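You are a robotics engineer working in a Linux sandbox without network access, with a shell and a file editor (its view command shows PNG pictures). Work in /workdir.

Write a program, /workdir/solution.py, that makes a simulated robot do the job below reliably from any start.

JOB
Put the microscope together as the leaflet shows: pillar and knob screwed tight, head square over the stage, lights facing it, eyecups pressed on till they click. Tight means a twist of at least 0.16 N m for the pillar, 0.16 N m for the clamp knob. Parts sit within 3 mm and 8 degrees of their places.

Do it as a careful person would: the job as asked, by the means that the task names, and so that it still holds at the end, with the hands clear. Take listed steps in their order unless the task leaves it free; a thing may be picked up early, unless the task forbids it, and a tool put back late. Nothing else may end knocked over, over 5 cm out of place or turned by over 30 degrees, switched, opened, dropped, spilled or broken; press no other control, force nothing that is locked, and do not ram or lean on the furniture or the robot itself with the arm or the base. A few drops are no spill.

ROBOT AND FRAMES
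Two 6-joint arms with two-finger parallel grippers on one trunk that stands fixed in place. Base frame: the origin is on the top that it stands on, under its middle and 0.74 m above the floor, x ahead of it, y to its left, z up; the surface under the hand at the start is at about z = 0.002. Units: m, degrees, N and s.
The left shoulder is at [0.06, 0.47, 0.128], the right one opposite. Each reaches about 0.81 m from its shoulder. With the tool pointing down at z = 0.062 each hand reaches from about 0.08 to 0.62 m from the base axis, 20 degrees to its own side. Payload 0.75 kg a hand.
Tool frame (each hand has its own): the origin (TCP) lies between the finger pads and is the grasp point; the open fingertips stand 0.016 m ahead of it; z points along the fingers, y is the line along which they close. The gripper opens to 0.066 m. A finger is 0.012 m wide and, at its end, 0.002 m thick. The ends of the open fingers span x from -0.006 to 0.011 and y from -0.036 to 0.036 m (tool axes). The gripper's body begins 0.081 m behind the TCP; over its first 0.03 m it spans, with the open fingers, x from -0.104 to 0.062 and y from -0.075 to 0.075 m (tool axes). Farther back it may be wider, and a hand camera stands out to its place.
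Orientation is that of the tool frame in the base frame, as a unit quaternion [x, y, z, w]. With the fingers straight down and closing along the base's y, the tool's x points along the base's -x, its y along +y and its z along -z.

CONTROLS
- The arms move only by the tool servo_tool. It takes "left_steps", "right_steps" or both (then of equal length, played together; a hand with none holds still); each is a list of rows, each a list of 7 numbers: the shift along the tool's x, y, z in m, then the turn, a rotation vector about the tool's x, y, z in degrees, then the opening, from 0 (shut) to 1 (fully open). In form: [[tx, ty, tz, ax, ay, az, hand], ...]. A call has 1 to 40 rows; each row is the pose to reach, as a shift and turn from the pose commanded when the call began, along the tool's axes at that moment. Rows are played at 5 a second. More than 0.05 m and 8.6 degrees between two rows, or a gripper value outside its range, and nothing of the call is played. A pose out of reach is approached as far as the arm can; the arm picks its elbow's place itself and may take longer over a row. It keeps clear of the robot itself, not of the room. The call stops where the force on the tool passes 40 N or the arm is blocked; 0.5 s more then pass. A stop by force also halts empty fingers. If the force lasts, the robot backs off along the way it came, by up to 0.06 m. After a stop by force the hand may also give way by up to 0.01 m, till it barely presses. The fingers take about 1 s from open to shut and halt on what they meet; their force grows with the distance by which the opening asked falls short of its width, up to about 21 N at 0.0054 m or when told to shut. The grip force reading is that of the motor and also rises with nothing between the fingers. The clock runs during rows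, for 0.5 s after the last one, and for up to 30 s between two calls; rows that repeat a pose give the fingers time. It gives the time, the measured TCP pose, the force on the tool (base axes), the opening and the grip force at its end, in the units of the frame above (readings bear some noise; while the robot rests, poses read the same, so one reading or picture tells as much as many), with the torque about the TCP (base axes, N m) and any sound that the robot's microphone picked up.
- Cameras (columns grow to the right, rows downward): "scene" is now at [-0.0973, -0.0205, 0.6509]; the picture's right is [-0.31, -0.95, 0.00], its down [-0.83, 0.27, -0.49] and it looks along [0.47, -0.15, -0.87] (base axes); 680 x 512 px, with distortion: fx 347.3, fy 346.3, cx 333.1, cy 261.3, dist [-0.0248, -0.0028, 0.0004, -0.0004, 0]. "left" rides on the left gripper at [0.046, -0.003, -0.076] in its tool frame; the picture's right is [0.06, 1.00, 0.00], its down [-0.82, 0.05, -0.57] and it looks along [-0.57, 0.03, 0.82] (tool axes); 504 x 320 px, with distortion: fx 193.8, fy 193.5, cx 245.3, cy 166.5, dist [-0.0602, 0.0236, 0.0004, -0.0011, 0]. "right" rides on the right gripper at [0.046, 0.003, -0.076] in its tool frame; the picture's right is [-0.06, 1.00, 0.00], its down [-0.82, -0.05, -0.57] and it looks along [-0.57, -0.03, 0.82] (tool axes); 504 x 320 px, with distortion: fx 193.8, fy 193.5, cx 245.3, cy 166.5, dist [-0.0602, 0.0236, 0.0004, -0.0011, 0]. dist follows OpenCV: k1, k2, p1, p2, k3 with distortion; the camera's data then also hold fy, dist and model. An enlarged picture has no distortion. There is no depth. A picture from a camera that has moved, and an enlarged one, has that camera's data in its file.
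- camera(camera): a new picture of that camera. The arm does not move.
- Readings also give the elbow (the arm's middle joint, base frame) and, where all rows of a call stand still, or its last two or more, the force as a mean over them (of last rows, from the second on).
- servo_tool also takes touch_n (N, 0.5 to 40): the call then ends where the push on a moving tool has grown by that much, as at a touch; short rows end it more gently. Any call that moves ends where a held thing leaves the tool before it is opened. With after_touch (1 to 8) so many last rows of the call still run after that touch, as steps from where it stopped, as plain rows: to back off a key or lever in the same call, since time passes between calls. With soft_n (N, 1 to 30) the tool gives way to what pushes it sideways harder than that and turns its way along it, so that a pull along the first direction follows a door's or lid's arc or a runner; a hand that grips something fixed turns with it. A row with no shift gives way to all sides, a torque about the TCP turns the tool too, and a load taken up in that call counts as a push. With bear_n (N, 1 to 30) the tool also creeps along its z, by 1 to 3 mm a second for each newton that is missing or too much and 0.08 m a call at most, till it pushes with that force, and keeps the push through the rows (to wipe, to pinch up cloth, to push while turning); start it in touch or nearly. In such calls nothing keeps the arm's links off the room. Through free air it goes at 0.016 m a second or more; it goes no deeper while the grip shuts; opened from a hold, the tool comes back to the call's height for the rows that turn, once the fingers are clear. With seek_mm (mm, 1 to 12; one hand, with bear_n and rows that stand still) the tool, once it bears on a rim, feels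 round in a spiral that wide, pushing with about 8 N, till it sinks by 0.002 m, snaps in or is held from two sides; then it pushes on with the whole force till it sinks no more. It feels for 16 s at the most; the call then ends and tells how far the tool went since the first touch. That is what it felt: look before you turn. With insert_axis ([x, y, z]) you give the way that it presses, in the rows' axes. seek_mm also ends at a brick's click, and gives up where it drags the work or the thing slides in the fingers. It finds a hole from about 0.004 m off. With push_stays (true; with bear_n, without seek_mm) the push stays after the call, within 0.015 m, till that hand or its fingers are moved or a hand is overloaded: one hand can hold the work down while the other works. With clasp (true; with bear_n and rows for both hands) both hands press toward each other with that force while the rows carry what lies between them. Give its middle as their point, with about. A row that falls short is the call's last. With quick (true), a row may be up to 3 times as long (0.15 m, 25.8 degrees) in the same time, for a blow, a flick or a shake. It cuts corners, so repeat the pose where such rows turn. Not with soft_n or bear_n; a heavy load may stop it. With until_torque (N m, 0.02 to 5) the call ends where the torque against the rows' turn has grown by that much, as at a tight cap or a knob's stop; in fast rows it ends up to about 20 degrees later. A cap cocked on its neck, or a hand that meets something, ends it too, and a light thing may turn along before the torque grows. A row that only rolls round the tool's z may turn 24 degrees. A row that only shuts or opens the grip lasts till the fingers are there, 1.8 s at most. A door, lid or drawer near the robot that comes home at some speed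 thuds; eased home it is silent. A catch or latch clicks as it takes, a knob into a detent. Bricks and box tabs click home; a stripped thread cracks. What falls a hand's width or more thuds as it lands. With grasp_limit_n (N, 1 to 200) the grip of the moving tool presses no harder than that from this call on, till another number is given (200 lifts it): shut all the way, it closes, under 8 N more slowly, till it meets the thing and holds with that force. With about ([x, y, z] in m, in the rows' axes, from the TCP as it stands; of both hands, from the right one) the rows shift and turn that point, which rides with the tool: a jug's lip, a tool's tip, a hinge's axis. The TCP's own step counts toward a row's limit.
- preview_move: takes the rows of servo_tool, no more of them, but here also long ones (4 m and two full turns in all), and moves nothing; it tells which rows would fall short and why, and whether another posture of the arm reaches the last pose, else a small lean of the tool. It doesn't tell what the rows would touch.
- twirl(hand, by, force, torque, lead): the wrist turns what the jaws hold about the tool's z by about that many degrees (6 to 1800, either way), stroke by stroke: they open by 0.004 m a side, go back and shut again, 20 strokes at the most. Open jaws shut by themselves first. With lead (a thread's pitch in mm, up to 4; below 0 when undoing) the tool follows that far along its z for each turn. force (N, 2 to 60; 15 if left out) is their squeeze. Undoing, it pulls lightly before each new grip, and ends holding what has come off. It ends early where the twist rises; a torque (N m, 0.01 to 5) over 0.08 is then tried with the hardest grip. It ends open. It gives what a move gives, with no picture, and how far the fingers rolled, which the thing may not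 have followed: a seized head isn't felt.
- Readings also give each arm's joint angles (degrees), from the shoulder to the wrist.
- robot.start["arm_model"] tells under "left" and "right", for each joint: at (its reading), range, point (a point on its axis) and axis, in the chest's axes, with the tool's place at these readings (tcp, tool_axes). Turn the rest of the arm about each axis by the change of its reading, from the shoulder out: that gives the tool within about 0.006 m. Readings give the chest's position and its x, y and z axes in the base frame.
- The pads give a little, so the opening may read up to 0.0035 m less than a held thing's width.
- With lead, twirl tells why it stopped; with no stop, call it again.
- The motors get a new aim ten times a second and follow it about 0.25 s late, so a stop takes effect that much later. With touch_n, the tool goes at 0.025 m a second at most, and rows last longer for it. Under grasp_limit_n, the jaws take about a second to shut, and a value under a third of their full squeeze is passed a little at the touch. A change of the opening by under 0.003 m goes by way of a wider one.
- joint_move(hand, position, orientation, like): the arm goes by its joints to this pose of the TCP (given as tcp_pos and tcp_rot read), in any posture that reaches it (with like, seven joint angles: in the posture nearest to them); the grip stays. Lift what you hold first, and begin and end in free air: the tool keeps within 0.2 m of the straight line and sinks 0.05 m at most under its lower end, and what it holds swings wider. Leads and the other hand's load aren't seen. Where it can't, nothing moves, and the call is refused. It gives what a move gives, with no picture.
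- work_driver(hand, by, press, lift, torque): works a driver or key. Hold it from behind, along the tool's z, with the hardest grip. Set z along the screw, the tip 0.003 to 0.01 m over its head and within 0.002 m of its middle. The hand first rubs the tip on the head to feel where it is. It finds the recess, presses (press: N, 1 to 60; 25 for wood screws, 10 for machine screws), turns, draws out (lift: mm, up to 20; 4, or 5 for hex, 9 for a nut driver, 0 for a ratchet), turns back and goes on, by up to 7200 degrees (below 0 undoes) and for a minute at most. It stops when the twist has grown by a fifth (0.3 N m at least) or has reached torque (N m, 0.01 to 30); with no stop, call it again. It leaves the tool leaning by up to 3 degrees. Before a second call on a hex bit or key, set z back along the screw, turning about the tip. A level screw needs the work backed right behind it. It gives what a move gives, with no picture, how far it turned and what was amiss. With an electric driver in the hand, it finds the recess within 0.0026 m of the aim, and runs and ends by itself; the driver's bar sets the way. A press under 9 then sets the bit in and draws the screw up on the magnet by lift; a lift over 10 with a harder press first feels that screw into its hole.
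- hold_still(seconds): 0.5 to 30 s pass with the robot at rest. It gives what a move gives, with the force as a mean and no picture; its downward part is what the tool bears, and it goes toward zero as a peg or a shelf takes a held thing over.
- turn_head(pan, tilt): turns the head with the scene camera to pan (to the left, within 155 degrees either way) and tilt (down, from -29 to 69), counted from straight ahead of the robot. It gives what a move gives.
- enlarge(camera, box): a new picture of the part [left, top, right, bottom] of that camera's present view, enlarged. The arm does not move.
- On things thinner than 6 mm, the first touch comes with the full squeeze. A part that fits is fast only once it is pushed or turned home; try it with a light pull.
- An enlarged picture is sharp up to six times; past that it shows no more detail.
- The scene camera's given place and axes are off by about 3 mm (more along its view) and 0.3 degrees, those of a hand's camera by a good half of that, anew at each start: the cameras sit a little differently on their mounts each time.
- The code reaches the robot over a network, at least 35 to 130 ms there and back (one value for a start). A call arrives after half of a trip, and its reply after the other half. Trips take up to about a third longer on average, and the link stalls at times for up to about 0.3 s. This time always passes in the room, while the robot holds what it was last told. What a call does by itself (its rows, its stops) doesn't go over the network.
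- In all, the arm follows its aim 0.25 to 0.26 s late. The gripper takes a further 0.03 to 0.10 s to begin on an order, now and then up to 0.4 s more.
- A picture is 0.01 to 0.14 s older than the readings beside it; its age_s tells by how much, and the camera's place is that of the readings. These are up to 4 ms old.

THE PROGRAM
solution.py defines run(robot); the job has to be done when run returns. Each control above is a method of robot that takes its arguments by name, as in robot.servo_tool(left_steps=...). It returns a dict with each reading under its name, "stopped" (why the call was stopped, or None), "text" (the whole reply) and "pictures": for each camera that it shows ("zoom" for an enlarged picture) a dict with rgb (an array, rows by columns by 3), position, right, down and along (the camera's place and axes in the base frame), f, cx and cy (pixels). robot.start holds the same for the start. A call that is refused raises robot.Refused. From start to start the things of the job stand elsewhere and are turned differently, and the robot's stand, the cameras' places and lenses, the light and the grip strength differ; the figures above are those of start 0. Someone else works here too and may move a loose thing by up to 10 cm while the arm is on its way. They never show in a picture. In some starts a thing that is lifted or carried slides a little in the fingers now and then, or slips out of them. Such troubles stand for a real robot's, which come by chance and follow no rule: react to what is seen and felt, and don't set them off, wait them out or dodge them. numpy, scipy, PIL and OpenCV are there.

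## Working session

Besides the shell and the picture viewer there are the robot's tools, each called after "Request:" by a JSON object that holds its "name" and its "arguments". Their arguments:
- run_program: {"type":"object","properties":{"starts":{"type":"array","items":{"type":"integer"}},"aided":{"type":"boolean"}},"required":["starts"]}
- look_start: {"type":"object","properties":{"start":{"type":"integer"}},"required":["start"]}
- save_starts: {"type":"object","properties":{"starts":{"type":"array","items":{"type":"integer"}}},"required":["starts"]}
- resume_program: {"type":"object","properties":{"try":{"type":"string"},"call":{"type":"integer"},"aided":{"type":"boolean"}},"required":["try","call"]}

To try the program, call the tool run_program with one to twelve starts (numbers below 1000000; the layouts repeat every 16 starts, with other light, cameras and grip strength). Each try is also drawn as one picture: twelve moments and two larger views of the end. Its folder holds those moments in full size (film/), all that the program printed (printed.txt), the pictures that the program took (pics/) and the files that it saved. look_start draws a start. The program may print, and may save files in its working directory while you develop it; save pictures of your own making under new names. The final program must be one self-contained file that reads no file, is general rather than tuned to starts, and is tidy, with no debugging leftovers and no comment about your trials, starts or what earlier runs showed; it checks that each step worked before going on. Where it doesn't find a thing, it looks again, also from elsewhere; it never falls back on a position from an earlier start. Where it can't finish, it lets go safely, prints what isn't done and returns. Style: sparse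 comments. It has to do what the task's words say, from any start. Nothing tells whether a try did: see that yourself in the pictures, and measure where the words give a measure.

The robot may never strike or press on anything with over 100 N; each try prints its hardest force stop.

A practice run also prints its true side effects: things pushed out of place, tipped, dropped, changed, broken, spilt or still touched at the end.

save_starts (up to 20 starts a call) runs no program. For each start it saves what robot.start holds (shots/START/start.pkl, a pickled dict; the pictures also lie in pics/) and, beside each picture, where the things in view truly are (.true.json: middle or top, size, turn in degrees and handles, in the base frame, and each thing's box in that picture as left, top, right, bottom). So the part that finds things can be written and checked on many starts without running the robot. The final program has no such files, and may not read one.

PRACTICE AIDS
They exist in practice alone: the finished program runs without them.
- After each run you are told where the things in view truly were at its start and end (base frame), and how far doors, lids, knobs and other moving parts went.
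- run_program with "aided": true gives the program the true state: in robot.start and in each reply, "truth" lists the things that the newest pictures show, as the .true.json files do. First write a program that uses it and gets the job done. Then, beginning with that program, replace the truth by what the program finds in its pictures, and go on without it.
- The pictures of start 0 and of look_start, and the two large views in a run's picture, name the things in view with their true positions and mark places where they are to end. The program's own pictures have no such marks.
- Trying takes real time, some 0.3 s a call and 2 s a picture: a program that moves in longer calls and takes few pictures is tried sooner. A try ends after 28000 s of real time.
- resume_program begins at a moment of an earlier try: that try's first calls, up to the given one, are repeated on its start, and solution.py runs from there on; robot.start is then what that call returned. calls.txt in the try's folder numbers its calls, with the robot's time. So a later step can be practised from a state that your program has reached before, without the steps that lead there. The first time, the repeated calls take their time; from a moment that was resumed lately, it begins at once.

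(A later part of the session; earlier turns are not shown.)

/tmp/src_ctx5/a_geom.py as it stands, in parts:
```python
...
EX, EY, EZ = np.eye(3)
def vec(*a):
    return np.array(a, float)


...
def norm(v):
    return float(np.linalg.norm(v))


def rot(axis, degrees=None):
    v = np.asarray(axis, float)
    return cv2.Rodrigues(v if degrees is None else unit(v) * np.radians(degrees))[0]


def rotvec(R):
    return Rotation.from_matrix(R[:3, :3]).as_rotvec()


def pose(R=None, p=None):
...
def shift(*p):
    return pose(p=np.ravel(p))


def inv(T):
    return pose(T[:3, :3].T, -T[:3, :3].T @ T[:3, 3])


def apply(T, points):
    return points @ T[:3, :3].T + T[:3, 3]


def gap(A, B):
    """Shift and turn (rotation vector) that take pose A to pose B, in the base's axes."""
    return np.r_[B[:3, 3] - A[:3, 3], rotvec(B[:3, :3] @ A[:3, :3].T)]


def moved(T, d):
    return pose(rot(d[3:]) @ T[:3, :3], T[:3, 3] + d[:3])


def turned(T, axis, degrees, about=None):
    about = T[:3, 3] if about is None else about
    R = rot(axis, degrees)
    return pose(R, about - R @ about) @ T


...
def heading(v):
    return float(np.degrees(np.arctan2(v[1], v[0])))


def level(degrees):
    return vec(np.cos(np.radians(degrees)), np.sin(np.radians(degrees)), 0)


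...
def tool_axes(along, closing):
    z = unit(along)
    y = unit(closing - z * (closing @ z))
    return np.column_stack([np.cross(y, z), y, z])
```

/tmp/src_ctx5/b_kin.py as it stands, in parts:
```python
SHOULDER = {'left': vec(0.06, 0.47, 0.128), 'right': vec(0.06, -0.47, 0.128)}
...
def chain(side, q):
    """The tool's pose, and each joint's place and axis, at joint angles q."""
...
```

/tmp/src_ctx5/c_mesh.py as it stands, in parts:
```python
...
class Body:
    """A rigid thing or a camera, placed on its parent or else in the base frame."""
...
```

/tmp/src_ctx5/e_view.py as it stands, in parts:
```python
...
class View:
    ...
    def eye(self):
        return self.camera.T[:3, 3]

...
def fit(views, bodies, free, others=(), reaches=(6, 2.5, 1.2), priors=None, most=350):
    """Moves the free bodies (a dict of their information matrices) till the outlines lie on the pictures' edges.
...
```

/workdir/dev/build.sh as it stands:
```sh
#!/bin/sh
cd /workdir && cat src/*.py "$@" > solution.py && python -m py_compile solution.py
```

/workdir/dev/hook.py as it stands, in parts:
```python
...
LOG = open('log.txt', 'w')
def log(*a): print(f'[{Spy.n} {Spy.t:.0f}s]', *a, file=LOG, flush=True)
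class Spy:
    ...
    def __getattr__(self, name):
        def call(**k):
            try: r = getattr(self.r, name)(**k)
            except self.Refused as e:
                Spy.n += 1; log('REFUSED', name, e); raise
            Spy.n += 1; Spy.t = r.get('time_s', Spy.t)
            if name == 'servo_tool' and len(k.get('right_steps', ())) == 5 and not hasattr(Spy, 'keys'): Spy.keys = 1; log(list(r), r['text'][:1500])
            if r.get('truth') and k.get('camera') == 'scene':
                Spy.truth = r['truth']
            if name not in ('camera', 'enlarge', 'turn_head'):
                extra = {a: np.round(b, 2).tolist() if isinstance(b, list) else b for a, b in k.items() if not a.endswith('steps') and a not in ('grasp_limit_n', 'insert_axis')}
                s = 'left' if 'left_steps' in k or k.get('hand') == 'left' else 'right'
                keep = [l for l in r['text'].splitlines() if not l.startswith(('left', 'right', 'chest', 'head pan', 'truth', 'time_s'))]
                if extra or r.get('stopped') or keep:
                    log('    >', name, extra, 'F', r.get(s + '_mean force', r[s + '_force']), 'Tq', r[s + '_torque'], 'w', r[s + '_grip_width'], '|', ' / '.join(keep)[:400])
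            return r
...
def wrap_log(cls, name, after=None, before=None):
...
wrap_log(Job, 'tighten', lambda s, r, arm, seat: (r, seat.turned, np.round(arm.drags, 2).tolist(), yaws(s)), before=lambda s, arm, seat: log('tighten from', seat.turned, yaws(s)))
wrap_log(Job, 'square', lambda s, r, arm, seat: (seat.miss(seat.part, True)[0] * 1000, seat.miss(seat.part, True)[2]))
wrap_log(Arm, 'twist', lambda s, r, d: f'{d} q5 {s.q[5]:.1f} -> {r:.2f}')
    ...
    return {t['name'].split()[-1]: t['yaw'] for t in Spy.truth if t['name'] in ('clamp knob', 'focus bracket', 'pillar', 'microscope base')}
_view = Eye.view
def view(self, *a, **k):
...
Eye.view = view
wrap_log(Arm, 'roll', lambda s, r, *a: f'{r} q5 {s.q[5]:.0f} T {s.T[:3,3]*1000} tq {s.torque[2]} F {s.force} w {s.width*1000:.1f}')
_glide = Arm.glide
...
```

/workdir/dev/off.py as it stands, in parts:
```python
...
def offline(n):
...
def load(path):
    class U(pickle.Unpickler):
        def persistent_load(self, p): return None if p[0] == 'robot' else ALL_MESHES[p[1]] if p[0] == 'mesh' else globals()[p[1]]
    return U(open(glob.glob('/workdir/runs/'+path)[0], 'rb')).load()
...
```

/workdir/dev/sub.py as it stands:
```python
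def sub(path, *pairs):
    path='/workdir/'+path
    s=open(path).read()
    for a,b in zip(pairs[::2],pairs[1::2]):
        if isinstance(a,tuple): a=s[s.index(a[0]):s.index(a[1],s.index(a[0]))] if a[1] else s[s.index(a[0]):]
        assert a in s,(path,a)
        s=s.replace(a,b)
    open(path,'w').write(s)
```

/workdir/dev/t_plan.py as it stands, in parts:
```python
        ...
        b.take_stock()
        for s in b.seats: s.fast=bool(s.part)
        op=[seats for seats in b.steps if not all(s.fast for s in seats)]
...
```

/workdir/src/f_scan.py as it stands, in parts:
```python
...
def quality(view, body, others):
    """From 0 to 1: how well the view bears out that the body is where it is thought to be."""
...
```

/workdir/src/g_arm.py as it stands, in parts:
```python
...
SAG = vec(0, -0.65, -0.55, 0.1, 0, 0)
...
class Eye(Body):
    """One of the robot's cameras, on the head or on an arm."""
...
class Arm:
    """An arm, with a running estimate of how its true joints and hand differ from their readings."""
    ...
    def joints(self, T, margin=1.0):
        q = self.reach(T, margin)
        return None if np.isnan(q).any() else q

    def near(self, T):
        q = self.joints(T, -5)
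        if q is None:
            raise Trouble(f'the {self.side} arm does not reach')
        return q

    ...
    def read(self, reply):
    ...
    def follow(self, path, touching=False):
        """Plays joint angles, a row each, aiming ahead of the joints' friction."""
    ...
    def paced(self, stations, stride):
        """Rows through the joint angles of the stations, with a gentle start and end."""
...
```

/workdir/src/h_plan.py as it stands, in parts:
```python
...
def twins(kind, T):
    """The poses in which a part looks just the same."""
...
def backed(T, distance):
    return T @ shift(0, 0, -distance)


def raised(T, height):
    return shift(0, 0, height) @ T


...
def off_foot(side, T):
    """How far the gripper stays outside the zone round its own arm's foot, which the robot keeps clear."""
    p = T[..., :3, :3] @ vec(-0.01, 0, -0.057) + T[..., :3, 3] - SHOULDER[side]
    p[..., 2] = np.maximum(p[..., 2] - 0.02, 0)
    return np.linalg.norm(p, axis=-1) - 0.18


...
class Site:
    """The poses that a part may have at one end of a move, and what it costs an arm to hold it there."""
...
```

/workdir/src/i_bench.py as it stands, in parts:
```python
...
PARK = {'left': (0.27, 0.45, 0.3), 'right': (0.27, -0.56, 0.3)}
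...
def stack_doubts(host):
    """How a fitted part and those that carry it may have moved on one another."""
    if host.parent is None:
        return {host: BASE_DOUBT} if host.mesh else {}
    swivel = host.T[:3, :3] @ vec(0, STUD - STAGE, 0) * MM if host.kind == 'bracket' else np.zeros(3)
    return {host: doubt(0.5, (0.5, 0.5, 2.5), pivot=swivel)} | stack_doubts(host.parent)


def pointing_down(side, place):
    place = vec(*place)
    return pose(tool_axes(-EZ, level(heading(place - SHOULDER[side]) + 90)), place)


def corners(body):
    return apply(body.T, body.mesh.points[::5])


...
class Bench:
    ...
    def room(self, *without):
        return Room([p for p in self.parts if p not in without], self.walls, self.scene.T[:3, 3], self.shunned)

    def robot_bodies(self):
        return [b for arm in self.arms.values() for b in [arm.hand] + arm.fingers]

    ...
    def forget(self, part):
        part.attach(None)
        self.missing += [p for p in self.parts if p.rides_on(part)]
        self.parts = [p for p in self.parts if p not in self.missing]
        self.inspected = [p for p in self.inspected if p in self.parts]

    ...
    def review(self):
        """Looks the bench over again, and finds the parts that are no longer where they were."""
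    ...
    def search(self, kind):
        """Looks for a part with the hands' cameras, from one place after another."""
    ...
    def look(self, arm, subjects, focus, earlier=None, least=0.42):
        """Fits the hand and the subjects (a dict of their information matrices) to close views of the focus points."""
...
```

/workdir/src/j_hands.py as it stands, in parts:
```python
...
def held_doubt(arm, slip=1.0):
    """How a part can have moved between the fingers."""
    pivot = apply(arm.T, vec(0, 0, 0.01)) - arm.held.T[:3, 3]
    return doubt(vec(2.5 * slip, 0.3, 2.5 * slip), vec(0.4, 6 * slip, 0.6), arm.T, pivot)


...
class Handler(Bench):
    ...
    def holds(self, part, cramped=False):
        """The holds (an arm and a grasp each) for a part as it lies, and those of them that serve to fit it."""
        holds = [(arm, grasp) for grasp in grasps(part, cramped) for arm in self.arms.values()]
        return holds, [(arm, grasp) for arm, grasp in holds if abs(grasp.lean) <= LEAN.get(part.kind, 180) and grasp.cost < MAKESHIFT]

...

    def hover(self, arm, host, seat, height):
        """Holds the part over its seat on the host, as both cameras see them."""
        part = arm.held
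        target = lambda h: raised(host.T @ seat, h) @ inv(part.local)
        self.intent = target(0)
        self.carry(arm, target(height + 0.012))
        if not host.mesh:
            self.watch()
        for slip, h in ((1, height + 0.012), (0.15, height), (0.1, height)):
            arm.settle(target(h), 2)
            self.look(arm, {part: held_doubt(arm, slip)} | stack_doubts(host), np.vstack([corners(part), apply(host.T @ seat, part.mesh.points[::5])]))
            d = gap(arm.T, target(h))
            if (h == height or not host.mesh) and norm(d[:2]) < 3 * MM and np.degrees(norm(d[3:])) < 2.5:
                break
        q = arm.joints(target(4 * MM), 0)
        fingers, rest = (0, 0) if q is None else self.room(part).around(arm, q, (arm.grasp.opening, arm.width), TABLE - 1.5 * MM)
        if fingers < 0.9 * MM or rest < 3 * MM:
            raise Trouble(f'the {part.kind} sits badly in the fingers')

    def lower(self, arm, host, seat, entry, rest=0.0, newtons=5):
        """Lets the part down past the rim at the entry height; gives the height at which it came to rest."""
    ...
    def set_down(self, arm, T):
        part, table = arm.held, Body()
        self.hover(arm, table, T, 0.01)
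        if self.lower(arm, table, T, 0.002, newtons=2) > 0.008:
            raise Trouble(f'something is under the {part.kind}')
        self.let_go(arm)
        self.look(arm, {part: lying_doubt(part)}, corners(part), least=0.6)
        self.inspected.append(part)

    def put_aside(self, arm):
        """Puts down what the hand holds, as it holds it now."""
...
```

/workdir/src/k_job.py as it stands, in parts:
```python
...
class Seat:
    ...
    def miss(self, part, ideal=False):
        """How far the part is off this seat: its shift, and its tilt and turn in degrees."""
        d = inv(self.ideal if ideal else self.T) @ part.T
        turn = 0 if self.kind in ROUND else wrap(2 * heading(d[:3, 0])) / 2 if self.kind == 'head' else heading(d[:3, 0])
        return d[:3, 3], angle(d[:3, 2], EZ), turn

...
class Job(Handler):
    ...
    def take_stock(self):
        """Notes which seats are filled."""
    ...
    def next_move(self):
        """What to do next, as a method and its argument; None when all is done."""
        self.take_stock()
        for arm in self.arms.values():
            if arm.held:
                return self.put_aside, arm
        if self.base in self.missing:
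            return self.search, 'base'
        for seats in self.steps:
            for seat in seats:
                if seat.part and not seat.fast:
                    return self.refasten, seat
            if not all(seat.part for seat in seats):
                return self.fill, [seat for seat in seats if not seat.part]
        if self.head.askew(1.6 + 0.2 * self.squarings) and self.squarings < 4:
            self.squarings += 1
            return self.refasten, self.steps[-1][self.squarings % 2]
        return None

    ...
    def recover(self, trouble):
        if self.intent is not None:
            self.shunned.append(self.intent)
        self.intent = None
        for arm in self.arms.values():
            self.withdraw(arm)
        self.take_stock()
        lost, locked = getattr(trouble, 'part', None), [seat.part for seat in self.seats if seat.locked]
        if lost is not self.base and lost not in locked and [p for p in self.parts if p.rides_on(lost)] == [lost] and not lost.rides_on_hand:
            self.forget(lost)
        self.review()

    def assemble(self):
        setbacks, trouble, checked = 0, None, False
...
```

```bash
cd /workdir; cat > /tmp/p2.py <<'E'
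exec(open('/workdir/dev/sub.py').read())
sub('src/k_job.py',
("        self.take_stock()\n        lost, locked","        self.review()\n\n    def assemble"),
"""        lost = getattr(trouble, 'part', None)
        kept = [self.base] + [seat.part for seat in self.seats if seat.locked] + [arm.held for arm in self.arms.values()]
        if lost in self.parts and lost not in kept + [p.parent for p in self.parts]:
            self.forget(lost)
""")
sub('src/j_hands.py',
"    def hover(self",'''    def find_in_hand(self, arm):
        """Finds the held part again after it has slid between the fingers."""
        part, view, others = arm.held, arm.eye.view(), self.parts + self.robot_bodies()
        before, offers = part.local, []
        for turn, x, z in itertools.product(range(-45, 46, 15), (-0.006, 0, 0.006), (0, 0.006, 0.012)):
            part.local = shift(x, 0, z) @ turned(before, EY, turn, vec(0, 0, 0.008))
            fit([view], [part], {part: held_doubt(arm)}, others, (5, 3, 1.5), most=100)
            offers.append((quality(view, part, others) - abs(turn) / 1000, part.local))
        part.local = max(offers, key=lambda offer: offer[0])[1]

    def hover(self''',
"""            self.look(arm, {part: held_doubt(arm, slip)} | stack_doubts(host), np.vstack([corners(part), apply(host.T @ seat, part.mesh.points[::5])]))
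""","""            focus = np.vstack([corners(part), apply(host.T @ seat, part.mesh.points[::5])])
            try:
                self.look(arm, {part: held_doubt(arm, slip)} | stack_doubts(host), focus, least=0.55)
            except Lost as lost:
                if lost.part is part:
                    self.find_in_hand(arm)
                self.look(arm, {part: held_doubt(arm, slip)} | stack_doubts(host), focus)
""",
"""        self.hover(arm, table, T, 0.01)
        if self.lower(arm, table, T, 0.002, newtons=2) > 0.008:
""","""        try:
            self.hover(arm, table, T, 0.01)
        except Lost as lost:
            if lost.part is not part:
                raise
            unsure = 0.018
        if self.lower(arm, table, T, unsure, newtons=2) > unsure + 0.006:
""",
"part, table = arm.held, Body()","part, table, unsure = arm.held, Body(), 0.002")
sub('dev/hook.py',
("_view = Eye.view","wrap_log(Arm, 'roll'"),"wrap_log(Handler, 'find_in_hand', lambda s, r, arm: f'{arm.held.local[:3,3]*1000} {np.degrees(np.arcsin(arm.held.local[:2,2]))}')\n",
"(seat.miss(seat.part, True)[0] * 1000, seat.miss(seat.part, True)[2])","(s.head.miss(s.head.part, True)[0] * 1000, s.head.miss(s.head.part, True)[2])",
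"if not l.startswith(('left', 'right', 'chest', 'head pan', 'truth', 'time_s'))]","if not l.startswith(('left_', 'right_', 'left joints', 'right joints', 'chest', 'head pan', 'truth', 'time_s'))]",
"if name == 'servo_tool' and len(k.get('right_steps', ())) == 5 and not hasattr(Spy, 'keys'): Spy.keys = 1; log(list(r), r['text'][:1500])\n            ","",
"def log(*a): print(f'[{Spy.n} {Spy.t:.0f}s]'","def log(*a): print(f'[{Spy.n} {Spy.t:.0f}s]'")
E
python /tmp/p2.py; grep -h "  look" runs/025_start[236]/log.txt | grep -o "| [a-z]* q=[0-9.]*" | sed 's/q=//' | awk '{n[$2]++; if($3<0.6) l[$2]=l[$2]" "$3} END{for(k in n) print k,n[k],l[k]}'; grep -h "  look" runs/025_start[2369]/log.txt | cut -d'|' -f2 | grep -o "[a-z]* q=0.[0-6][0-9]" | sort | uniq -c; grep -rn "guessed\|\.arm\b" src/f_scan.py src/g_arm.py src/i_bench.py | head; cat dev/t_scan.py | head -20
```

```text
light 76 
pillar 26 
base 121  0.59 0.54 0.48 0.48 0.58 0.55 0.54 0.55 0.46 0.47 0.47 0.51 0.49 0.50 0.59 0.58 0.59 0.51 0.49 0.50 0.58 0.57 0.55 0.56 0.55 0.59 0.49 0.50 0.50 0.50 0.52
plate 15 
eyepiece 56  0.46 0.40 0.44
eyecup 42 
knob 25 
bracket 74  0.56 0.48 0.57 0.56 0.50 0.54 0.52 0.54 0.57 0.49 0.45
head 65 
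      1 eyecup q=0.63
      1 eyecup q=0.66
      1 head q=0.63
      1 head q=0.68
      1 light q=0.68
      2 pillar q=0.69
import os; os.environ['OMP_NUM_THREADS']=os.environ['OPENBLAS_NUM_THREADS']='1'
exec(open('/workdir/dev/lib.py').read())
AREA=(0.04,0.62,-0.6,0.27)
for s in eval(sys.argv[1]):
    D=pickle.load(open(glob.glob(f'/workdir/runs/00[56]_start{s}/data.pkl')[0],'rb'))
    t0=time.time()
    cam=Body(None,camera_pose(D['scene'])); white=white_of(D['scene'])
    top=map_of([view_of(p,cam,white) for p in [D['scene']]+D['tiles']],(0.02,0.74,-0.68,0.32))
    B=detect(top,[k for k,n in COUNT.items() for _ in range(n)],[],AREA)
    out=[]
    for t in D['truth']:
        k=KIND.get(t['name'])
        if k:
            c=[b for b in B if b.kind==k]
            d=[norm((b.middle-t['centre'])[:2]) for b in c]
            out.append(f"{k[:4]} {min(d)*1000:.0f}/{c[np.argmin(d)].score:.2f}"+('!!!' if min(d)>0.015 else '') if c else k+' MISSING!!!')
    print(s,f'{time.time()-t0:.0f}s',' '.join(out),'rack',[round(b.score,2) for b in B if b.kind=='rack'],flush=True)
    cv2.imwrite(f'/tmp/scan{s}.png',draw(top,B,k=1)[...,::-1])
```

```bash
cd /workdir; python - <<'E'
exec(open('/workdir/dev/sub.py').read())
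sub('dev/hook.py',"        def call(**k):\n","        def call(**k):\n            if Spy.n > 1400: raise RuntimeError('too many calls')\n")
E
dev/build.sh dev/hook.py && python -m pyflakes solution.py 2>&1 | head; sed -i 's/for s in b.seats: s.fast=bool(s.part)/for s in b.seats: s.locked=bool(s.part)/' dev/t_plan.py; (timeout 500 python dev/t_plan.py "[7,1]" &  timeout 500 python dev/t_plan.py "[12,9]"; wait)
```

```text
python3.13: No module named pyflakes
12 10 moves 47s light(0.12,-0.18) 2.8r-75[z23 o16]>(0.43,-0.50) 3s; light(0.14,0.03) 0.9r-98[z23 o16]>(0.36,-0.43) 11s; light(0.38,-0.46) 3.2r-52[z23 o16] 6s; light(0.46,-0.50) 0.9r-98[z23 o16]>(0.13,-0.25) 12s; light(0.10,-0.26) 3.6r-52[z23 o16]>(0.26,-0.18) 8s;PERCH FAIL the head cannot be taken 1s
7 15 moves 49s plate(0.28,0.10) 3.7r15 4s; light(0.25,0.19) 1.8l82[z23 o16]>(0.07,-0.11) 11s; light(0.10,-0.10) 3.2r-52[z23 o16] 7s; light(0.31,0.10) 4.2l-52[z23 o16]>(0.31,-0.14) 8s;PERCH eyecup(0.47,-0.00) 0.7l-22>(0.16,-0.06) 3s; eyecup(0.40,0.11) 0.2l15>(0.18,0.02) 7s;
1 15 moves 23s pillar(0.09,-0.07) 0.7r15>(0.10,-0.24) 4s; plate(0.10,-0.05) 2.7r8 2s; light(0.35,-0.01) 1.7l-68[z27 o16]>(0.11,0.12) 8s; knob(0.39,0.04) 0.1l8>(0.26,0.06) 3s; eyecup(0.45,0.03) 0.1l-8>(0.26,0.06) 2s;Traceback (most recent call last):
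  File "/workdir/dev/t_plan.py", line 3, in <module>
    b=offline(n); out=[]; t0=time.time()
  File "<string>", line 6, in offline
FileNotFoundError: [Errno 2] No such file or directory: '/workdir/dev/layout9.pkl'
```

```bash
cd /workdir; (timeout 550 python dev/t_plan.py "[0,2,3,4,5,6]" > /tmp/o1 &  timeout 550 python dev/t_plan.py "[8,10,11,13,14,15]" > /tmp/o2; wait); cat /tmp/o1 /tmp/o2; cat > /tmp/t4.py <<'E'
exec(open('/workdir/dev/off.py').read())
b=offline(12)
for p in b.parts: print(p.kind,p.middle*1000,heading(p.T[:3,0]))
head=next(p for p in b.parts if p.kind=='head')
site=Site(b.room(head),head,twins('head',head.T))
for arm,g in b.holds(head)[0]:
    if arm.side=='right' and abs(g.lean)<40:
        for T in site.poses:
            P=T@g.tool; print(g.lean,g.closing,off_foot('right',np.array([P,backed(P,g.standoff),raised(P,.045)]))*1000,arm.joints(P))
E
python /tmp/t4.py
```

```text
0 17 moves 68s plate(0.09,-0.09) 2.6r8 2s; light(0.30,-0.02) 3.7l60[z27 o16]>(0.07,0.11) 11s; light(0.10,0.10) 4.5r-52[z19 o16] 7s; pillar(0.30,-0.09) 0.3r15>(0.10,-0.16) 3s; light(0.25,-0.06) 4.4r-90[z4 o16]>(0.45,-0.46) 18s; light(0.48,-0.46) 3.5r-60[z23 o16]>(0.31,-0.25) 8s;PERCH knob(0.37,0.04) 0.3r-15>(0.48,-0.48) 5s; head(0.15,-0.32) 5.6r15 0s; eyecup(0.44,0.04) 0.1l-8>(0.32,0.06) 7s;
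2 14 moves 36s plate(0.26,0.08) 2.6r8 2s; light(0.39,0.08) 2.1l90[z23 o16]>(0.13,0.08) 12s; light(0.49,0.09) 0.9l-68[z23 o16]>(0.14,0.09) 6s; light(0.16,0.06) 4.6r52[z27 o16] 7s; pillar(0.35,0.14) 0.1l-8>(0.22,0.02) 3s;
3 15 moves 42s light(0.21,-0.36) 5.7r68[z27 o16]>(0.28,-0.40) 13s; light(0.42,-0.03) 2.9r-75[z27 o16]>(0.28,-0.41) 8s; light(0.28,-0.44) 4.1r22[z27 o16] 7s; knob(0.49,-0.06) 0.2r-8>(0.46,-0.48) 2s; eyecup(0.43,0.04) 0.1l-8>(0.24,0.06) 5s;
4 14 moves 47s light(0.20,-0.04) 4.4r38[z23 o16] 10s; eyecup(0.37,-0.11) 0.8r-15>(0.16,0.10) 5s; light(0.41,-0.12) 1.8r112[z19 o16]>(0.33,-0.35) 14s; light(0.34,-0.32) 4.3r52[z27 o16] 6s; bracket(0.25,-0.45) 5.1r15 0s; eyecup(0.43,0.11) 0.3l15>(0.16,0.04) 7s;
5 14 moves 29s plate(0.39,0.05) 3.1r15 2s; light(0.23,-0.07) 4.8r90[z45 o16]>(0.46,-0.11) 9s; light(0.44,-0.14) 0.3r90[z23 o16]>(0.41,-0.12) 6s; light(0.44,-0.14) 3.2r-52[z23 o16] 5s; knob(0.30,0.10) 0.1l-8>(0.28,0.04) 2s;
6 15 moves 34s plate(0.16,-0.04) 2.6r8 2s; light(0.26,0.02) 4.1l45[z23 o16] 7s; light(0.40,-0.05) 3.0r-82[z23 o16]>(0.37,-0.43) 7s; light(0.38,-0.46) 3.6r-52[z23 o16] 5s; pillar(0.46,0.19) 2.8l45>(0.12,0.04) 1s; knob(0.28,0.09) 0.3l15>(0.16,0.04) 2s; eyecup(0.39,0.07) 0.3l15>(0.16,0.04) 5s;
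8 15 moves 38s light(0.48,-0.14) 4.7r30[z19 o16] 10s; light(0.16,0.11) 0.9l90[z23 o16]>(0.13,-0.10) 11s; light(0.10,-0.12) 3.3r22[z27 o16] 7s; pillar(0.23,0.12) 2.8l-52>(0.12,-0.22) 1s; knob(0.44,0.01) 0.5l-15>(0.40,-0.04) 2s; eyecup(0.44,0.12) 0.1l8>(0.24,0.06) 3s;
10 14 moves 32s light(0.26,-0.11) 3.6r-82[z23 o16]>(0.09,-0.25) 11s; light(0.12,-0.26) 4.0r-60[z27 o16] 6s; knob(0.20,0.10) 0.5l8>(0.14,0.02) 4s; eyecup(0.43,0.05) 0.0l0>(0.30,0.06) 4s;
11 15 moves 46s plate(0.13,0.04) 2.6r15 4s; light(0.15,0.02) 0.9r-90[z23 o16]>(0.43,-0.45) 13s; light(0.46,-0.46) 5.0r-45[z23 o16] 7s; light(0.46,0.11) 1.2l68[z27 o16]>(0.09,-0.12) 9s; pillar(0.27,0.06) 0.3l15>(0.14,0.04) 4s; head(0.19,-0.35) 4.0r15 1s; eyepiece(0.49,-0.13) 3.0r-15 2s; eyecup(0.47,-0.03) 1.2l-30>(0.12,-0.16) 1s;
13 15 moves 26s light(0.42,-0.10) 1.8r38[z23 o16]>(0.33,-0.25) 11s;PERCH pillar(0.26,0.09) 2.9l45>(0.18,0.02) 1s; knob(0.50,0.05) 0.3l-15>(0.18,0.02) 3s; eyecup(0.46,-0.03) 1.2l-30>(0.12,-0.16) 1s;
14 16 moves 35s light(0.50,0.04) 3.9r38[z27 o16] 6s; light(0.38,0.22) 1.1l-52[z23 o16]>(0.10,-0.17) 8s; pillar(0.46,-0.09) 0.4r-82>(0.03,-0.22) 5s; pillar(0.10,-0.22) 3.0r45>(0.12,-0.24) 1s; eyecup(0.44,0.13) 0.3l-15>(0.16,-0.12) 5s; eyecup(0.41,-0.09) 1.4l-30>(0.12,-0.16) 4s;
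15 13 moves 32s plate(0.09,-0.08) 2.9r0 4s; light(0.10,-0.06) 1.0r98[z23 o16]>(0.43,-0.26) 14s; light(0.46,-0.28) 3.3r-52[z23 o16] 6s; pillar(0.25,0.10) 0.3l-15>(0.16,-0.02) 4s;
base [ 301.77 -233.4    16.99] -85.85469071319422
rack [278.   -91.43  11.71] -89.46888366514119
pillar [ 418.61 -103.22   74.92] 84.83008325446725
bracket [ 280.05 -514.39   23.04] -97.0758543244059
head [ 182.42 -363.99   52.89] -138.0109883171437
light [145.57  31.58   8.74] 49.0455844446222
light [ 123.46 -176.09    6.16] 104.89623796480365
eyecup [227.46  17.03  10.43] 94.94917746639824
plate [ 101.07 -177.59    5.1 ] 55.0557372135719
eyecup [379.99   3.9   10.43] 92.17718589964531
knob [149.51 -79.24  12.44] 92.31796778469315
eyepiece [ 420.69 -390.79   20.58] 47.127133543471516
eyepiece [ 335.01 -405.86   20.59] 53.82864511383032
-37.5 [0. 1. 0.] [14.19 64.81 15.6 ] None
-37.5 [0. 1. 0.] [-50.42 -88.56 -48.33] [ 36.25 -69.59 170.19   5.34  42.12  -8.45]
-30.0 [0. 1. 0.] [ 6.2  48.89  8.17] None
-30.0 [0. 1. 0.] [-42.45 -69.52 -39.8 ] [ 38.5  -60.7  165.82   2.61  44.91  -4.82]
-22.5 [0. 1. 0.] [-2.2  29.98  0.28] None
-22.5 [0. 1. 0.] [-34.05 -51.05 -31.05] [ 39.53 -52.65 161.46   1.39  48.67  -3.15]
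-15.0 [0. 1. 0.] [-10.87  11.91  -7.99] None
-15.0 [0. 1. 0.] [-25.39 -33.84 -22.25] [ 40.11 -45.14 157.13   0.75  52.97  -2.23]
-7.5 [0. 1. 0.] [-19.66  -5.42 -16.56] None
-7.5 [0. 1. 0.] [-16.6  -17.68 -13.56] [ 40.48 -38.   152.89   0.37  57.58  -1.68]
0.0 [0. 1. 0.] [-28.42 -22.38 -25.31] None
0.0 [0. 1. 0.] [-7.83 -2.49 -5.08] [ 40.74 -31.16 148.73   0.13  62.38  -1.31]
7.5 [0. 1. 0.] [-37.01 -37.97 -34.11] None
7.5 [0. 1. 0.] [ 0.76 13.7   3.07] [ 40.92 -24.53 144.7   -0.03  67.29  -1.07]
15.0 [0. 1. 0.] [-45.28 -54.37 -42.8 ] None
15.0 [0. 1. 0.] [ 9.03 30.07 10.81] [ 41.05 -18.1  140.8   -0.14  72.25  -0.89]
22.5 [0. 1. 0.] [-53.07 -71.64 -51.21] None
22.5 [0. 1. 0.] [16.84 47.25 18.06] [ 41.16 -11.85 137.07  -0.22  77.23  -0.76]
30.0 [0. 1. 0.] [-60.27 -90.03 -59.1 ] None
30.0 [0. 1. 0.] [24.05 64.59 24.74] [ 41.24  -5.75 133.52  -0.28  82.18  -0.67]
37.5 [0. 1. 0.] [ -66.75 -108.61  -66.23] [ 36.17 -69.8  170.29   5.4   42.24 171.45]
37.5 [0. 1. 0.] [30.54 79.32 30.82] [ 41.3    0.18 130.18  -0.33  87.09  -0.6 ]
-37.5 [-0. -1. -0.] [-50.42 -88.56 -48.33] [ 36.25 -69.59 170.19   5.34  42.12  -8.45]
-37.5 [-0. -1. -0.] [14.19 64.81 15.6 ] None
-30.0 [-0. -1. -0.] [-42.45 -69.52 -39.8 ] [ 38.5  -60.7  165.82   2.61  44.91  -4.82]
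-30.0 [-0. -1. -0.] [ 6.2  48.89  8.17] None
-22.5 [-0. -1. -0.] [-34.05 -51.05 -31.05] [ 39.53 -52.65 161.46   1.39  48.67  -3.15]
-22.5 [-0. -1. -0.] [-2.2  29.98  0.28] None
-15.0 [-0. -1. -0.] [-25.39 -33.84 -22.25] [ 40.11 -45.14 157.13   0.75  52.97  -2.23]
-15.0 [-0. -1. -0.] [-10.87  11.91  -7.99] None
-7.5 [-0. -1. -0.] [-16.6  -17.68 -13.56] [ 40.48 -38.   152.89   0.37  57.58  -1.68]
-7.5 [-0. -1. -0.] [-19.66  -5.42 -16.56] None
0.0 [-0. -1. -0.] [-7.83 -2.49 -5.08] [ 40.74 -31.16 148.73   0.13  62.38  -1.31]
0.0 [-0. -1. -0.] [-28.42 -22.38 -25.31] None
7.5 [-0. -1. -0.] [ 0.76 13.7   3.07] [ 40.92 -24.53 144.7   -0.03  67.29  -1.07]
7.5 [-0. -1. -0.] [-37.01 -37.97 -34.11] None
15.0 [-0. -1. -0.] [ 9.03 30.07 10.81] [ 41.05 -18.1  140.8   -0.14  72.25  -0.89]
15.0 [-0. -1. -0.] [-45.28 -54.37 -42.8 ] None
22.5 [-0. -1. -0.] [16.84 47.25 18.06] [ 41.16 -11.85 137.07  -0.22  77.23  -0.76]
22.5 [-0. -1. -0.] [-53.07 -71.64 -51.21] None
30.0 [-0. -1. -0.] [24.05 64.59 24.74] [ 41.24  -5.75 133.52  -0.28  82.18  -0.67]
30.0 [-0. -1. -0.] [-60.27 -90.03 -59.1 ] None
37.5 [-0. -1. -0.] [30.54 79.32 30.82] [ 41.3    0.18 130.18  -0.33  87.09  -0.6 ]
37.5 [-0. -1. -0.] [ -66.75 -108.61  -66.23] [ 36.17 -69.8  170.29   5.4   42.24 171.45]
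```

```bash
cd /workdir; cat > dev/x.py <<'E'

def run(robot):
    import pickle
    arms = {s: Arm(robot, s) for s in ('right', 'left')}
    for s, arm in arms.items():
        out = arm.T[:3, 3] - SHOULDER[s]
        lifted = SHOULDER[s] * (1, 1, 0) + level(heading(out)) * min(norm(out[:2]), 0.38) + EZ * max(0.3, arm.T[2, 3])
        arm.follow(arm.paced([arm.q] + [arm.near(pointing_down(s, p)) for p in (lifted, PARK[s])], 0.04))
    arm = arms['right']
    r = robot.servo_tool(right_steps=[[0, 0, 0.01, 0, 0, 0, 1]]); arm.read(r)
    arm.follow(arm.paced([arm.q, arm.near(pointing_down('right', (0.36, -0.36, 0.25)))], 0.04))
    C = chain('right', arm.aim + SAG)[0]
    def rows(*poses):
        o = inv(C)
        return [[float(v) for v in np.r_[(o @ P)[:3, 3], np.degrees(rotvec(o @ P)), 1]] for P in poses]
    rng = np.random.default_rng(1); data = []
    while len(data) < 450:
        out = level(rng.uniform(-35, 95))
        z = rot(level(rng.uniform(0, 360)), rng.uniform(0, 1) ** 1.5 * 62) @ -EZ
        R = tool_axes(z, level(rng.uniform(0, 360)))
        h = rng.uniform(0.015, 0.16)
        line = [pose(R, SHOULDER['right'] * (1, 1, 0) + out * (d + 0.06 * z @ out) + EZ * h) for d in np.arange(0.27, 0.11, -0.005)]
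        qs = [arm.joints(T, 4) for T in line]
        n = next((k for k, q in enumerate(qs) if q is None or q[4] < 18), len(qs))
        if n < 22 or np.abs(np.diff(qs[:n], axis=0)).max() > 20: continue
        mids = [chain('right', arm.q + (qs[0] - arm.q) * s)[0] for s in np.linspace(0, 1, 9)[1:-1]]
        try: t = robot.preview_move(right_steps=rows(*mids, *line[:n]))['text']
        except robot.Refused as e: t = 'REFUSED ' + str(e)
        data.append((line[:n], t))
    pickle.dump((data, C, arm.T, robot.start['arm_model']), open('prev.pkl', 'wb'))
E
dev/build.sh dev/x.py
```

```text
(no output)
```

Request:
{"name": "run_program", "arguments": {"starts": [3], "aided": true}}

```text
start 3: the program ran to its end; ended at 70 s after 455 calls; force stops 0; side effects: none; picture: runs/027_start3/film.png
truly, at the start (base frame, m): microscope base middle [0.345, -0.174, 0.019], turned -92.0 degrees; gooseneck light middle [0.219, -0.364, 0.008], turned 165.0 degrees; gooseneck light middle [0.429, -0.028, 0.009], turned 99.0 degrees; stage plate middle [0.181, 0.063, 0.005], turned -176.0 degrees; focus bracket middle [0.429, -0.439, 0.025], turned -22.0 degrees; microscope head middle [0.314, -0.31, 0.054], turned -1.0 degrees; eyepiece middle [0.468, -0.317, 0.022], turned 40.0 degrees; eyepiece middle [0.404, -0.308, 0.022], turned -171.0 degrees; pillar middle [0.191, -0.194, 0.074], turned 172.0 degrees; clamp knob middle [0.501, -0.057, 0.014], turned 179.0 degrees; eyecup middle [0.49, -0.199, 0.012], turned -54.0 degrees; eyecup middle [0.433, 0.04, 0.012], turned 5.0 degrees; peg rack middle [0.335, -0.045, 0.013], turned -90.0 degrees; earphone jack middle [0.308, 0.175, 0.016], turned -90.0 degrees; phone camera middle [0.354, 0.175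, 0.016], turned -90.0 degrees; sim card middle [0.26, 0.187, 0.013], turned -90.0 degrees
truly, at the end (base frame, m): microscope base middle [0.345, -0.174, 0.019], turned -92.0 degrees; gooseneck light middle [0.219, -0.364, 0.008], turned 165.0 degrees; gooseneck light middle [0.429, -0.028, 0.009], turned 99.0 degrees; stage plate middle [0.181, 0.063, 0.005], turned -176.0 degrees; focus bracket middle [0.429, -0.439, 0.025], turned -22.0 degrees; microscope head middle [0.314, -0.31, 0.054], turned -1.0 degrees; eyepiece middle [0.468, -0.317, 0.022], turned 40.0 degrees; eyepiece middle [0.404, -0.308, 0.022], turned -171.0 degrees; pillar middle [0.191, -0.194, 0.074], turned 172.0 degrees; clamp knob middle [0.501, -0.057, 0.014], turned 179.0 degrees; eyecup middle [0.49, -0.199, 0.012], turned -54.0 degrees; eyecup middle [0.433, 0.04, 0.012], turned 5.0 degrees; keypad middle [0.308, 0.54, 0.015], turned -87.0 degrees; torch module middle [0.26, 0.313, 0.016], turned -90.0 degrees; microphone middle [0.308, 0.315, 0.014], turned -90.0 degrees; earpiece middle [0.354, 0.311, 0.015], turned -90.0 degrees
```

```bash
cd /workdir; cat > /tmp/t5.py <<'E'
exec(open('/workdir/dev/off.py').read())
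np.set_printoptions(precision=3,suppress=True,linewidth=200)
import re,collections
from scipy.optimize import least_squares
data,C,T0,model=pickle.load(open('/workdir/runs/027_start3/prev.pkl','rb'))
print([j['range'] for j in model['right']['joints']] if 'joints' in model['right'] else model['right'])
print(collections.Counter(re.sub(r'[\d.]+','#',t.split('(')[-1])[:50] for _,t in data))
B=[];OK=[]
for line,t in data:
    m=re.search(r"\(row (\d+): the arm would meet the robot's body",t)
    if m and int(m[1])>8:
        k=int(m[1])-8; B.append(moved(line[k],gap(line[k],line[k-1])/2))
    elif 'every row' in t: OK.append(line[-1])
B=np.array(B); OK=np.array(OK); print(len(B),len(OK)); S=SHOULDER['right']
pickle.dump((B,OK),open('/tmp/B.pkl','wb'))
def model_(v,Ts,n):
    out=[]
    for k in range(n):
        x,y,z,r=v[3+4*k:7+4*k]
        p=Ts[:,:3,:3]@vec(x,y,z)+Ts[:,:3,3]-S*(1,1,0)-vec(v[1],v[2],0)
        out.append(np.sqrt(p[:,0]**2+p[:,1]**2+np.maximum(p[:,2]-v[0],0)**2)-r)
    return np.min(out,0)
rng=np.random.default_rng(0)
for n in (1,2,3,4):
    best=None
    for tr in range(40):
        v0=np.r_[rng.uniform(0,.2),0,0,np.concatenate([[rng.uniform(-.1,.05),rng.uniform(-.05,.05),rng.uniform(-.2,0),rng.uniform(.1,.18)] for _ in range(n)])]
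        r=least_squares(lambda v:np.r_[model_(v,B,n),np.minimum(model_(v,OK,n),0)],v0,loss='soft_l1',f_scale=.004)
        if best is None or r.cost<best.cost: best=r
    e=model_(best.x,B,n); print(n,best.x[:3],best.x[3:].reshape(-1,4).tolist().__repr__()[:0],'\n',best.x[3:].reshape(-1,4),'rms',e.std(),np.percentile(e,[0,2,10,90,98,100]))
E
python /tmp/t5.py
```

```text
{'at': [19.15, -0.52, 0.0, 92.88, -0.06, 88.85, 19.35], 'range': [[-175.0, 175.0], [-104.0, 70.0], [0.0, 0.0], [2.0, 178.0], [-175.0, 175.0], [-105.0, 126.0], [-175.0, 175.0]], 'point': [[0.06, -0.47, -0.048], [0.06, -0.47, 0.0], [0.06, -0.47, 0.0], [0.1137, -0.4514, 0.3006], [0.3025, -0.3858, 0.2923], [0.3969, -0.353, 0.2882], [0.3948, -0.3539, 0.1835]], 'axis': [[0.0, 0.0, 1.0], [-0.328, 0.9447, 0.0], [0.0, 0.0, 0.0], [-0.328, 0.9447, 0.0], [0.9439, 0.3277, -0.0413], [-0.3281, 0.9447, -0.0011], [-0.0197, -0.008, -0.9998]], 'slides': [False, False, False, False, False, False, False], 'tcp': [0.393, -0.3546, 0.0885], 'tool_axes': [[-0.9998, 0.0044, 0.0189], [0.0043, 1.0, -0.0081], [-0.0189, -0.008, -0.9998]]}
Counter({"row #: the arm would meet the robot's body; short ": 274, 'every row is in reach': 137, '# is at the shoulder); short by # m and # degrees;': 38, "row #: the arm can't take that pose from this post": 1})
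274 137
1 [0.01  0.002 0.   ]  
 [[-0.006  0.    -0.063  0.193]] rms 0.012769833779227451 [-0.042 -0.031 -0.019  0.013  0.02   0.053]
2 [ 0.011 -0.001 -0.001]  
 [[ 0.001 -0.025 -0.019  0.156]
 [-0.008  0.007 -0.076  0.196]] rms 0.011260394971168269 [-0.038 -0.026 -0.014  0.011  0.022  0.047]
3 [0.021 0.003 0.   ]  
 [[ 0.002 -0.034 -0.014  0.14 ]
 [-0.001  0.032 -0.026  0.146]
 [-0.015 -0.005 -0.14   0.208]] rms 0.007479951473782636 [-0.033 -0.016 -0.008  0.01   0.015  0.022]
4 [0.023 0.003 0.001]  
 [[-0.016  0.011 -0.147  0.202]
 [-0.     0.032 -0.024  0.143]
 [-0.005 -0.025 -0.078  0.17 ]
 [ 0.002 -0.033 -0.009  0.136]] rms 0.006859863961303128 [-0.017 -0.012 -0.008  0.009  0.016  0.023]
```

```bash
cd /workdir; cat > /tmp/t6.py <<'E'
exec(open('/workdir/dev/off.py').read())
np.set_printoptions(precision=3,suppress=True,linewidth=200)
from scipy.optimize import least_squares
B,OK=pickle.load(open('/tmp/B.pkl','rb')); S=SHOULDER['right']*(1,1,0)
def model_(v,Ts,n,m,parts=False):
    out=[]
    obs=v[:5*m].reshape(m,5)
    for k in range(n):
        x,y,z,r=v[5*m+4*k:5*m+4+4*k]
        for s in (1,-1):
            p=Ts[:,:3,:3]@vec(x,s*y,z)+Ts[:,:3,3]-S
            for j,(a,b,h,ro,_) in enumerate(obs):
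                d=np.maximum(np.abs(p)-(abs(a),abs(b),h),0); out.append(np.linalg.norm(d,axis=1)-r-ro*(j>0))
    return np.array(out) if parts else np.min(out,0)
rng=np.random.default_rng(0)
for n,m in ((2,1),(3,1),(2,2),(3,2)):
    best=None
    for tr in range(25):
        v0=np.r_[np.concatenate([[rng.uniform(0,.08),rng.uniform(0,.08),rng.uniform(0,.05) if j==0 else rng.uniform(.05,.2),rng.uniform(-.05,0),0] for j in range(m)]),np.concatenate([[rng.uniform(-.06,.03),rng.uniform(0,.04),[-.02,-.13,-.08][k],rng.uniform(.08,.16)] for k in range(n)])]
        r=least_squares(lambda v:np.r_[model_(v,B,n,m),np.minimum(model_(v,OK,n,m),0)],v0,loss='soft_l1',f_scale=.004,max_nfev=60)
        if best is None or r.cost<best.cost: best=r
    e=model_(best.x,B,n,m); print(n,m,best.x[:5*m].reshape(m,5),'\n',best.x[5*m:].reshape(-1,4),'rms',e.std(),np.percentile(e,[0,2,10,90,98,100]),np.bincount(model_(best.x,B,n,m,True).argmin(0)))
E
timeout 500 python /tmp/t6.py
```

```text
2 1 [[-0.171  0.164  0.143 -0.011  0.   ]] 
 [[ 0.005 -0.047 -0.001 -0.   ]
 [-0.025 -0.036 -0.127 -0.   ]] rms 2.1846046507690818e-11 [0. 0. 0. 0. 0. 0.] [202  60   7   5]
3 1 [[ 0.024  0.022  0.036 -0.017  0.   ]] 
 [[ 0.002  0.034 -0.011  0.108]
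 [-0.003 -0.032 -0.08   0.136]
 [-0.096  0.001 -0.105  0.108]] rms 0.006155740825348338 [-0.022 -0.011 -0.007  0.008  0.015  0.024] [85 92 42 44  8  3]
2 2 [[ 0.044 -0.03   0.061  0.384  0.34 ]
 [ 0.148 -0.179  0.253 -0.079  0.137]] 
 [[-0.001  0.031 -0.033  0.079]
 [-0.028  0.04  -0.221  0.079]] rms 1.1684169240455843e-10 [0. 0. 0. 0. 0. 0.] [  0 187   0  70   0  12   0   5]
3 2 [[ 0.019  0.034  0.044 -0.021 -0.   ]
 [ 0.068  0.04   0.062 -0.038  0.   ]] 
 [[ 0.002  0.034 -0.008  0.094]
 [-0.062  0.018 -0.113  0.118]
 [-0.001  0.03  -0.079  0.124]] rms 0.006078608825422163 [-0.021 -0.012 -0.007  0.007  0.014  0.027] [28 51 32 56  5  6  4  1 13 34 16 28]
```

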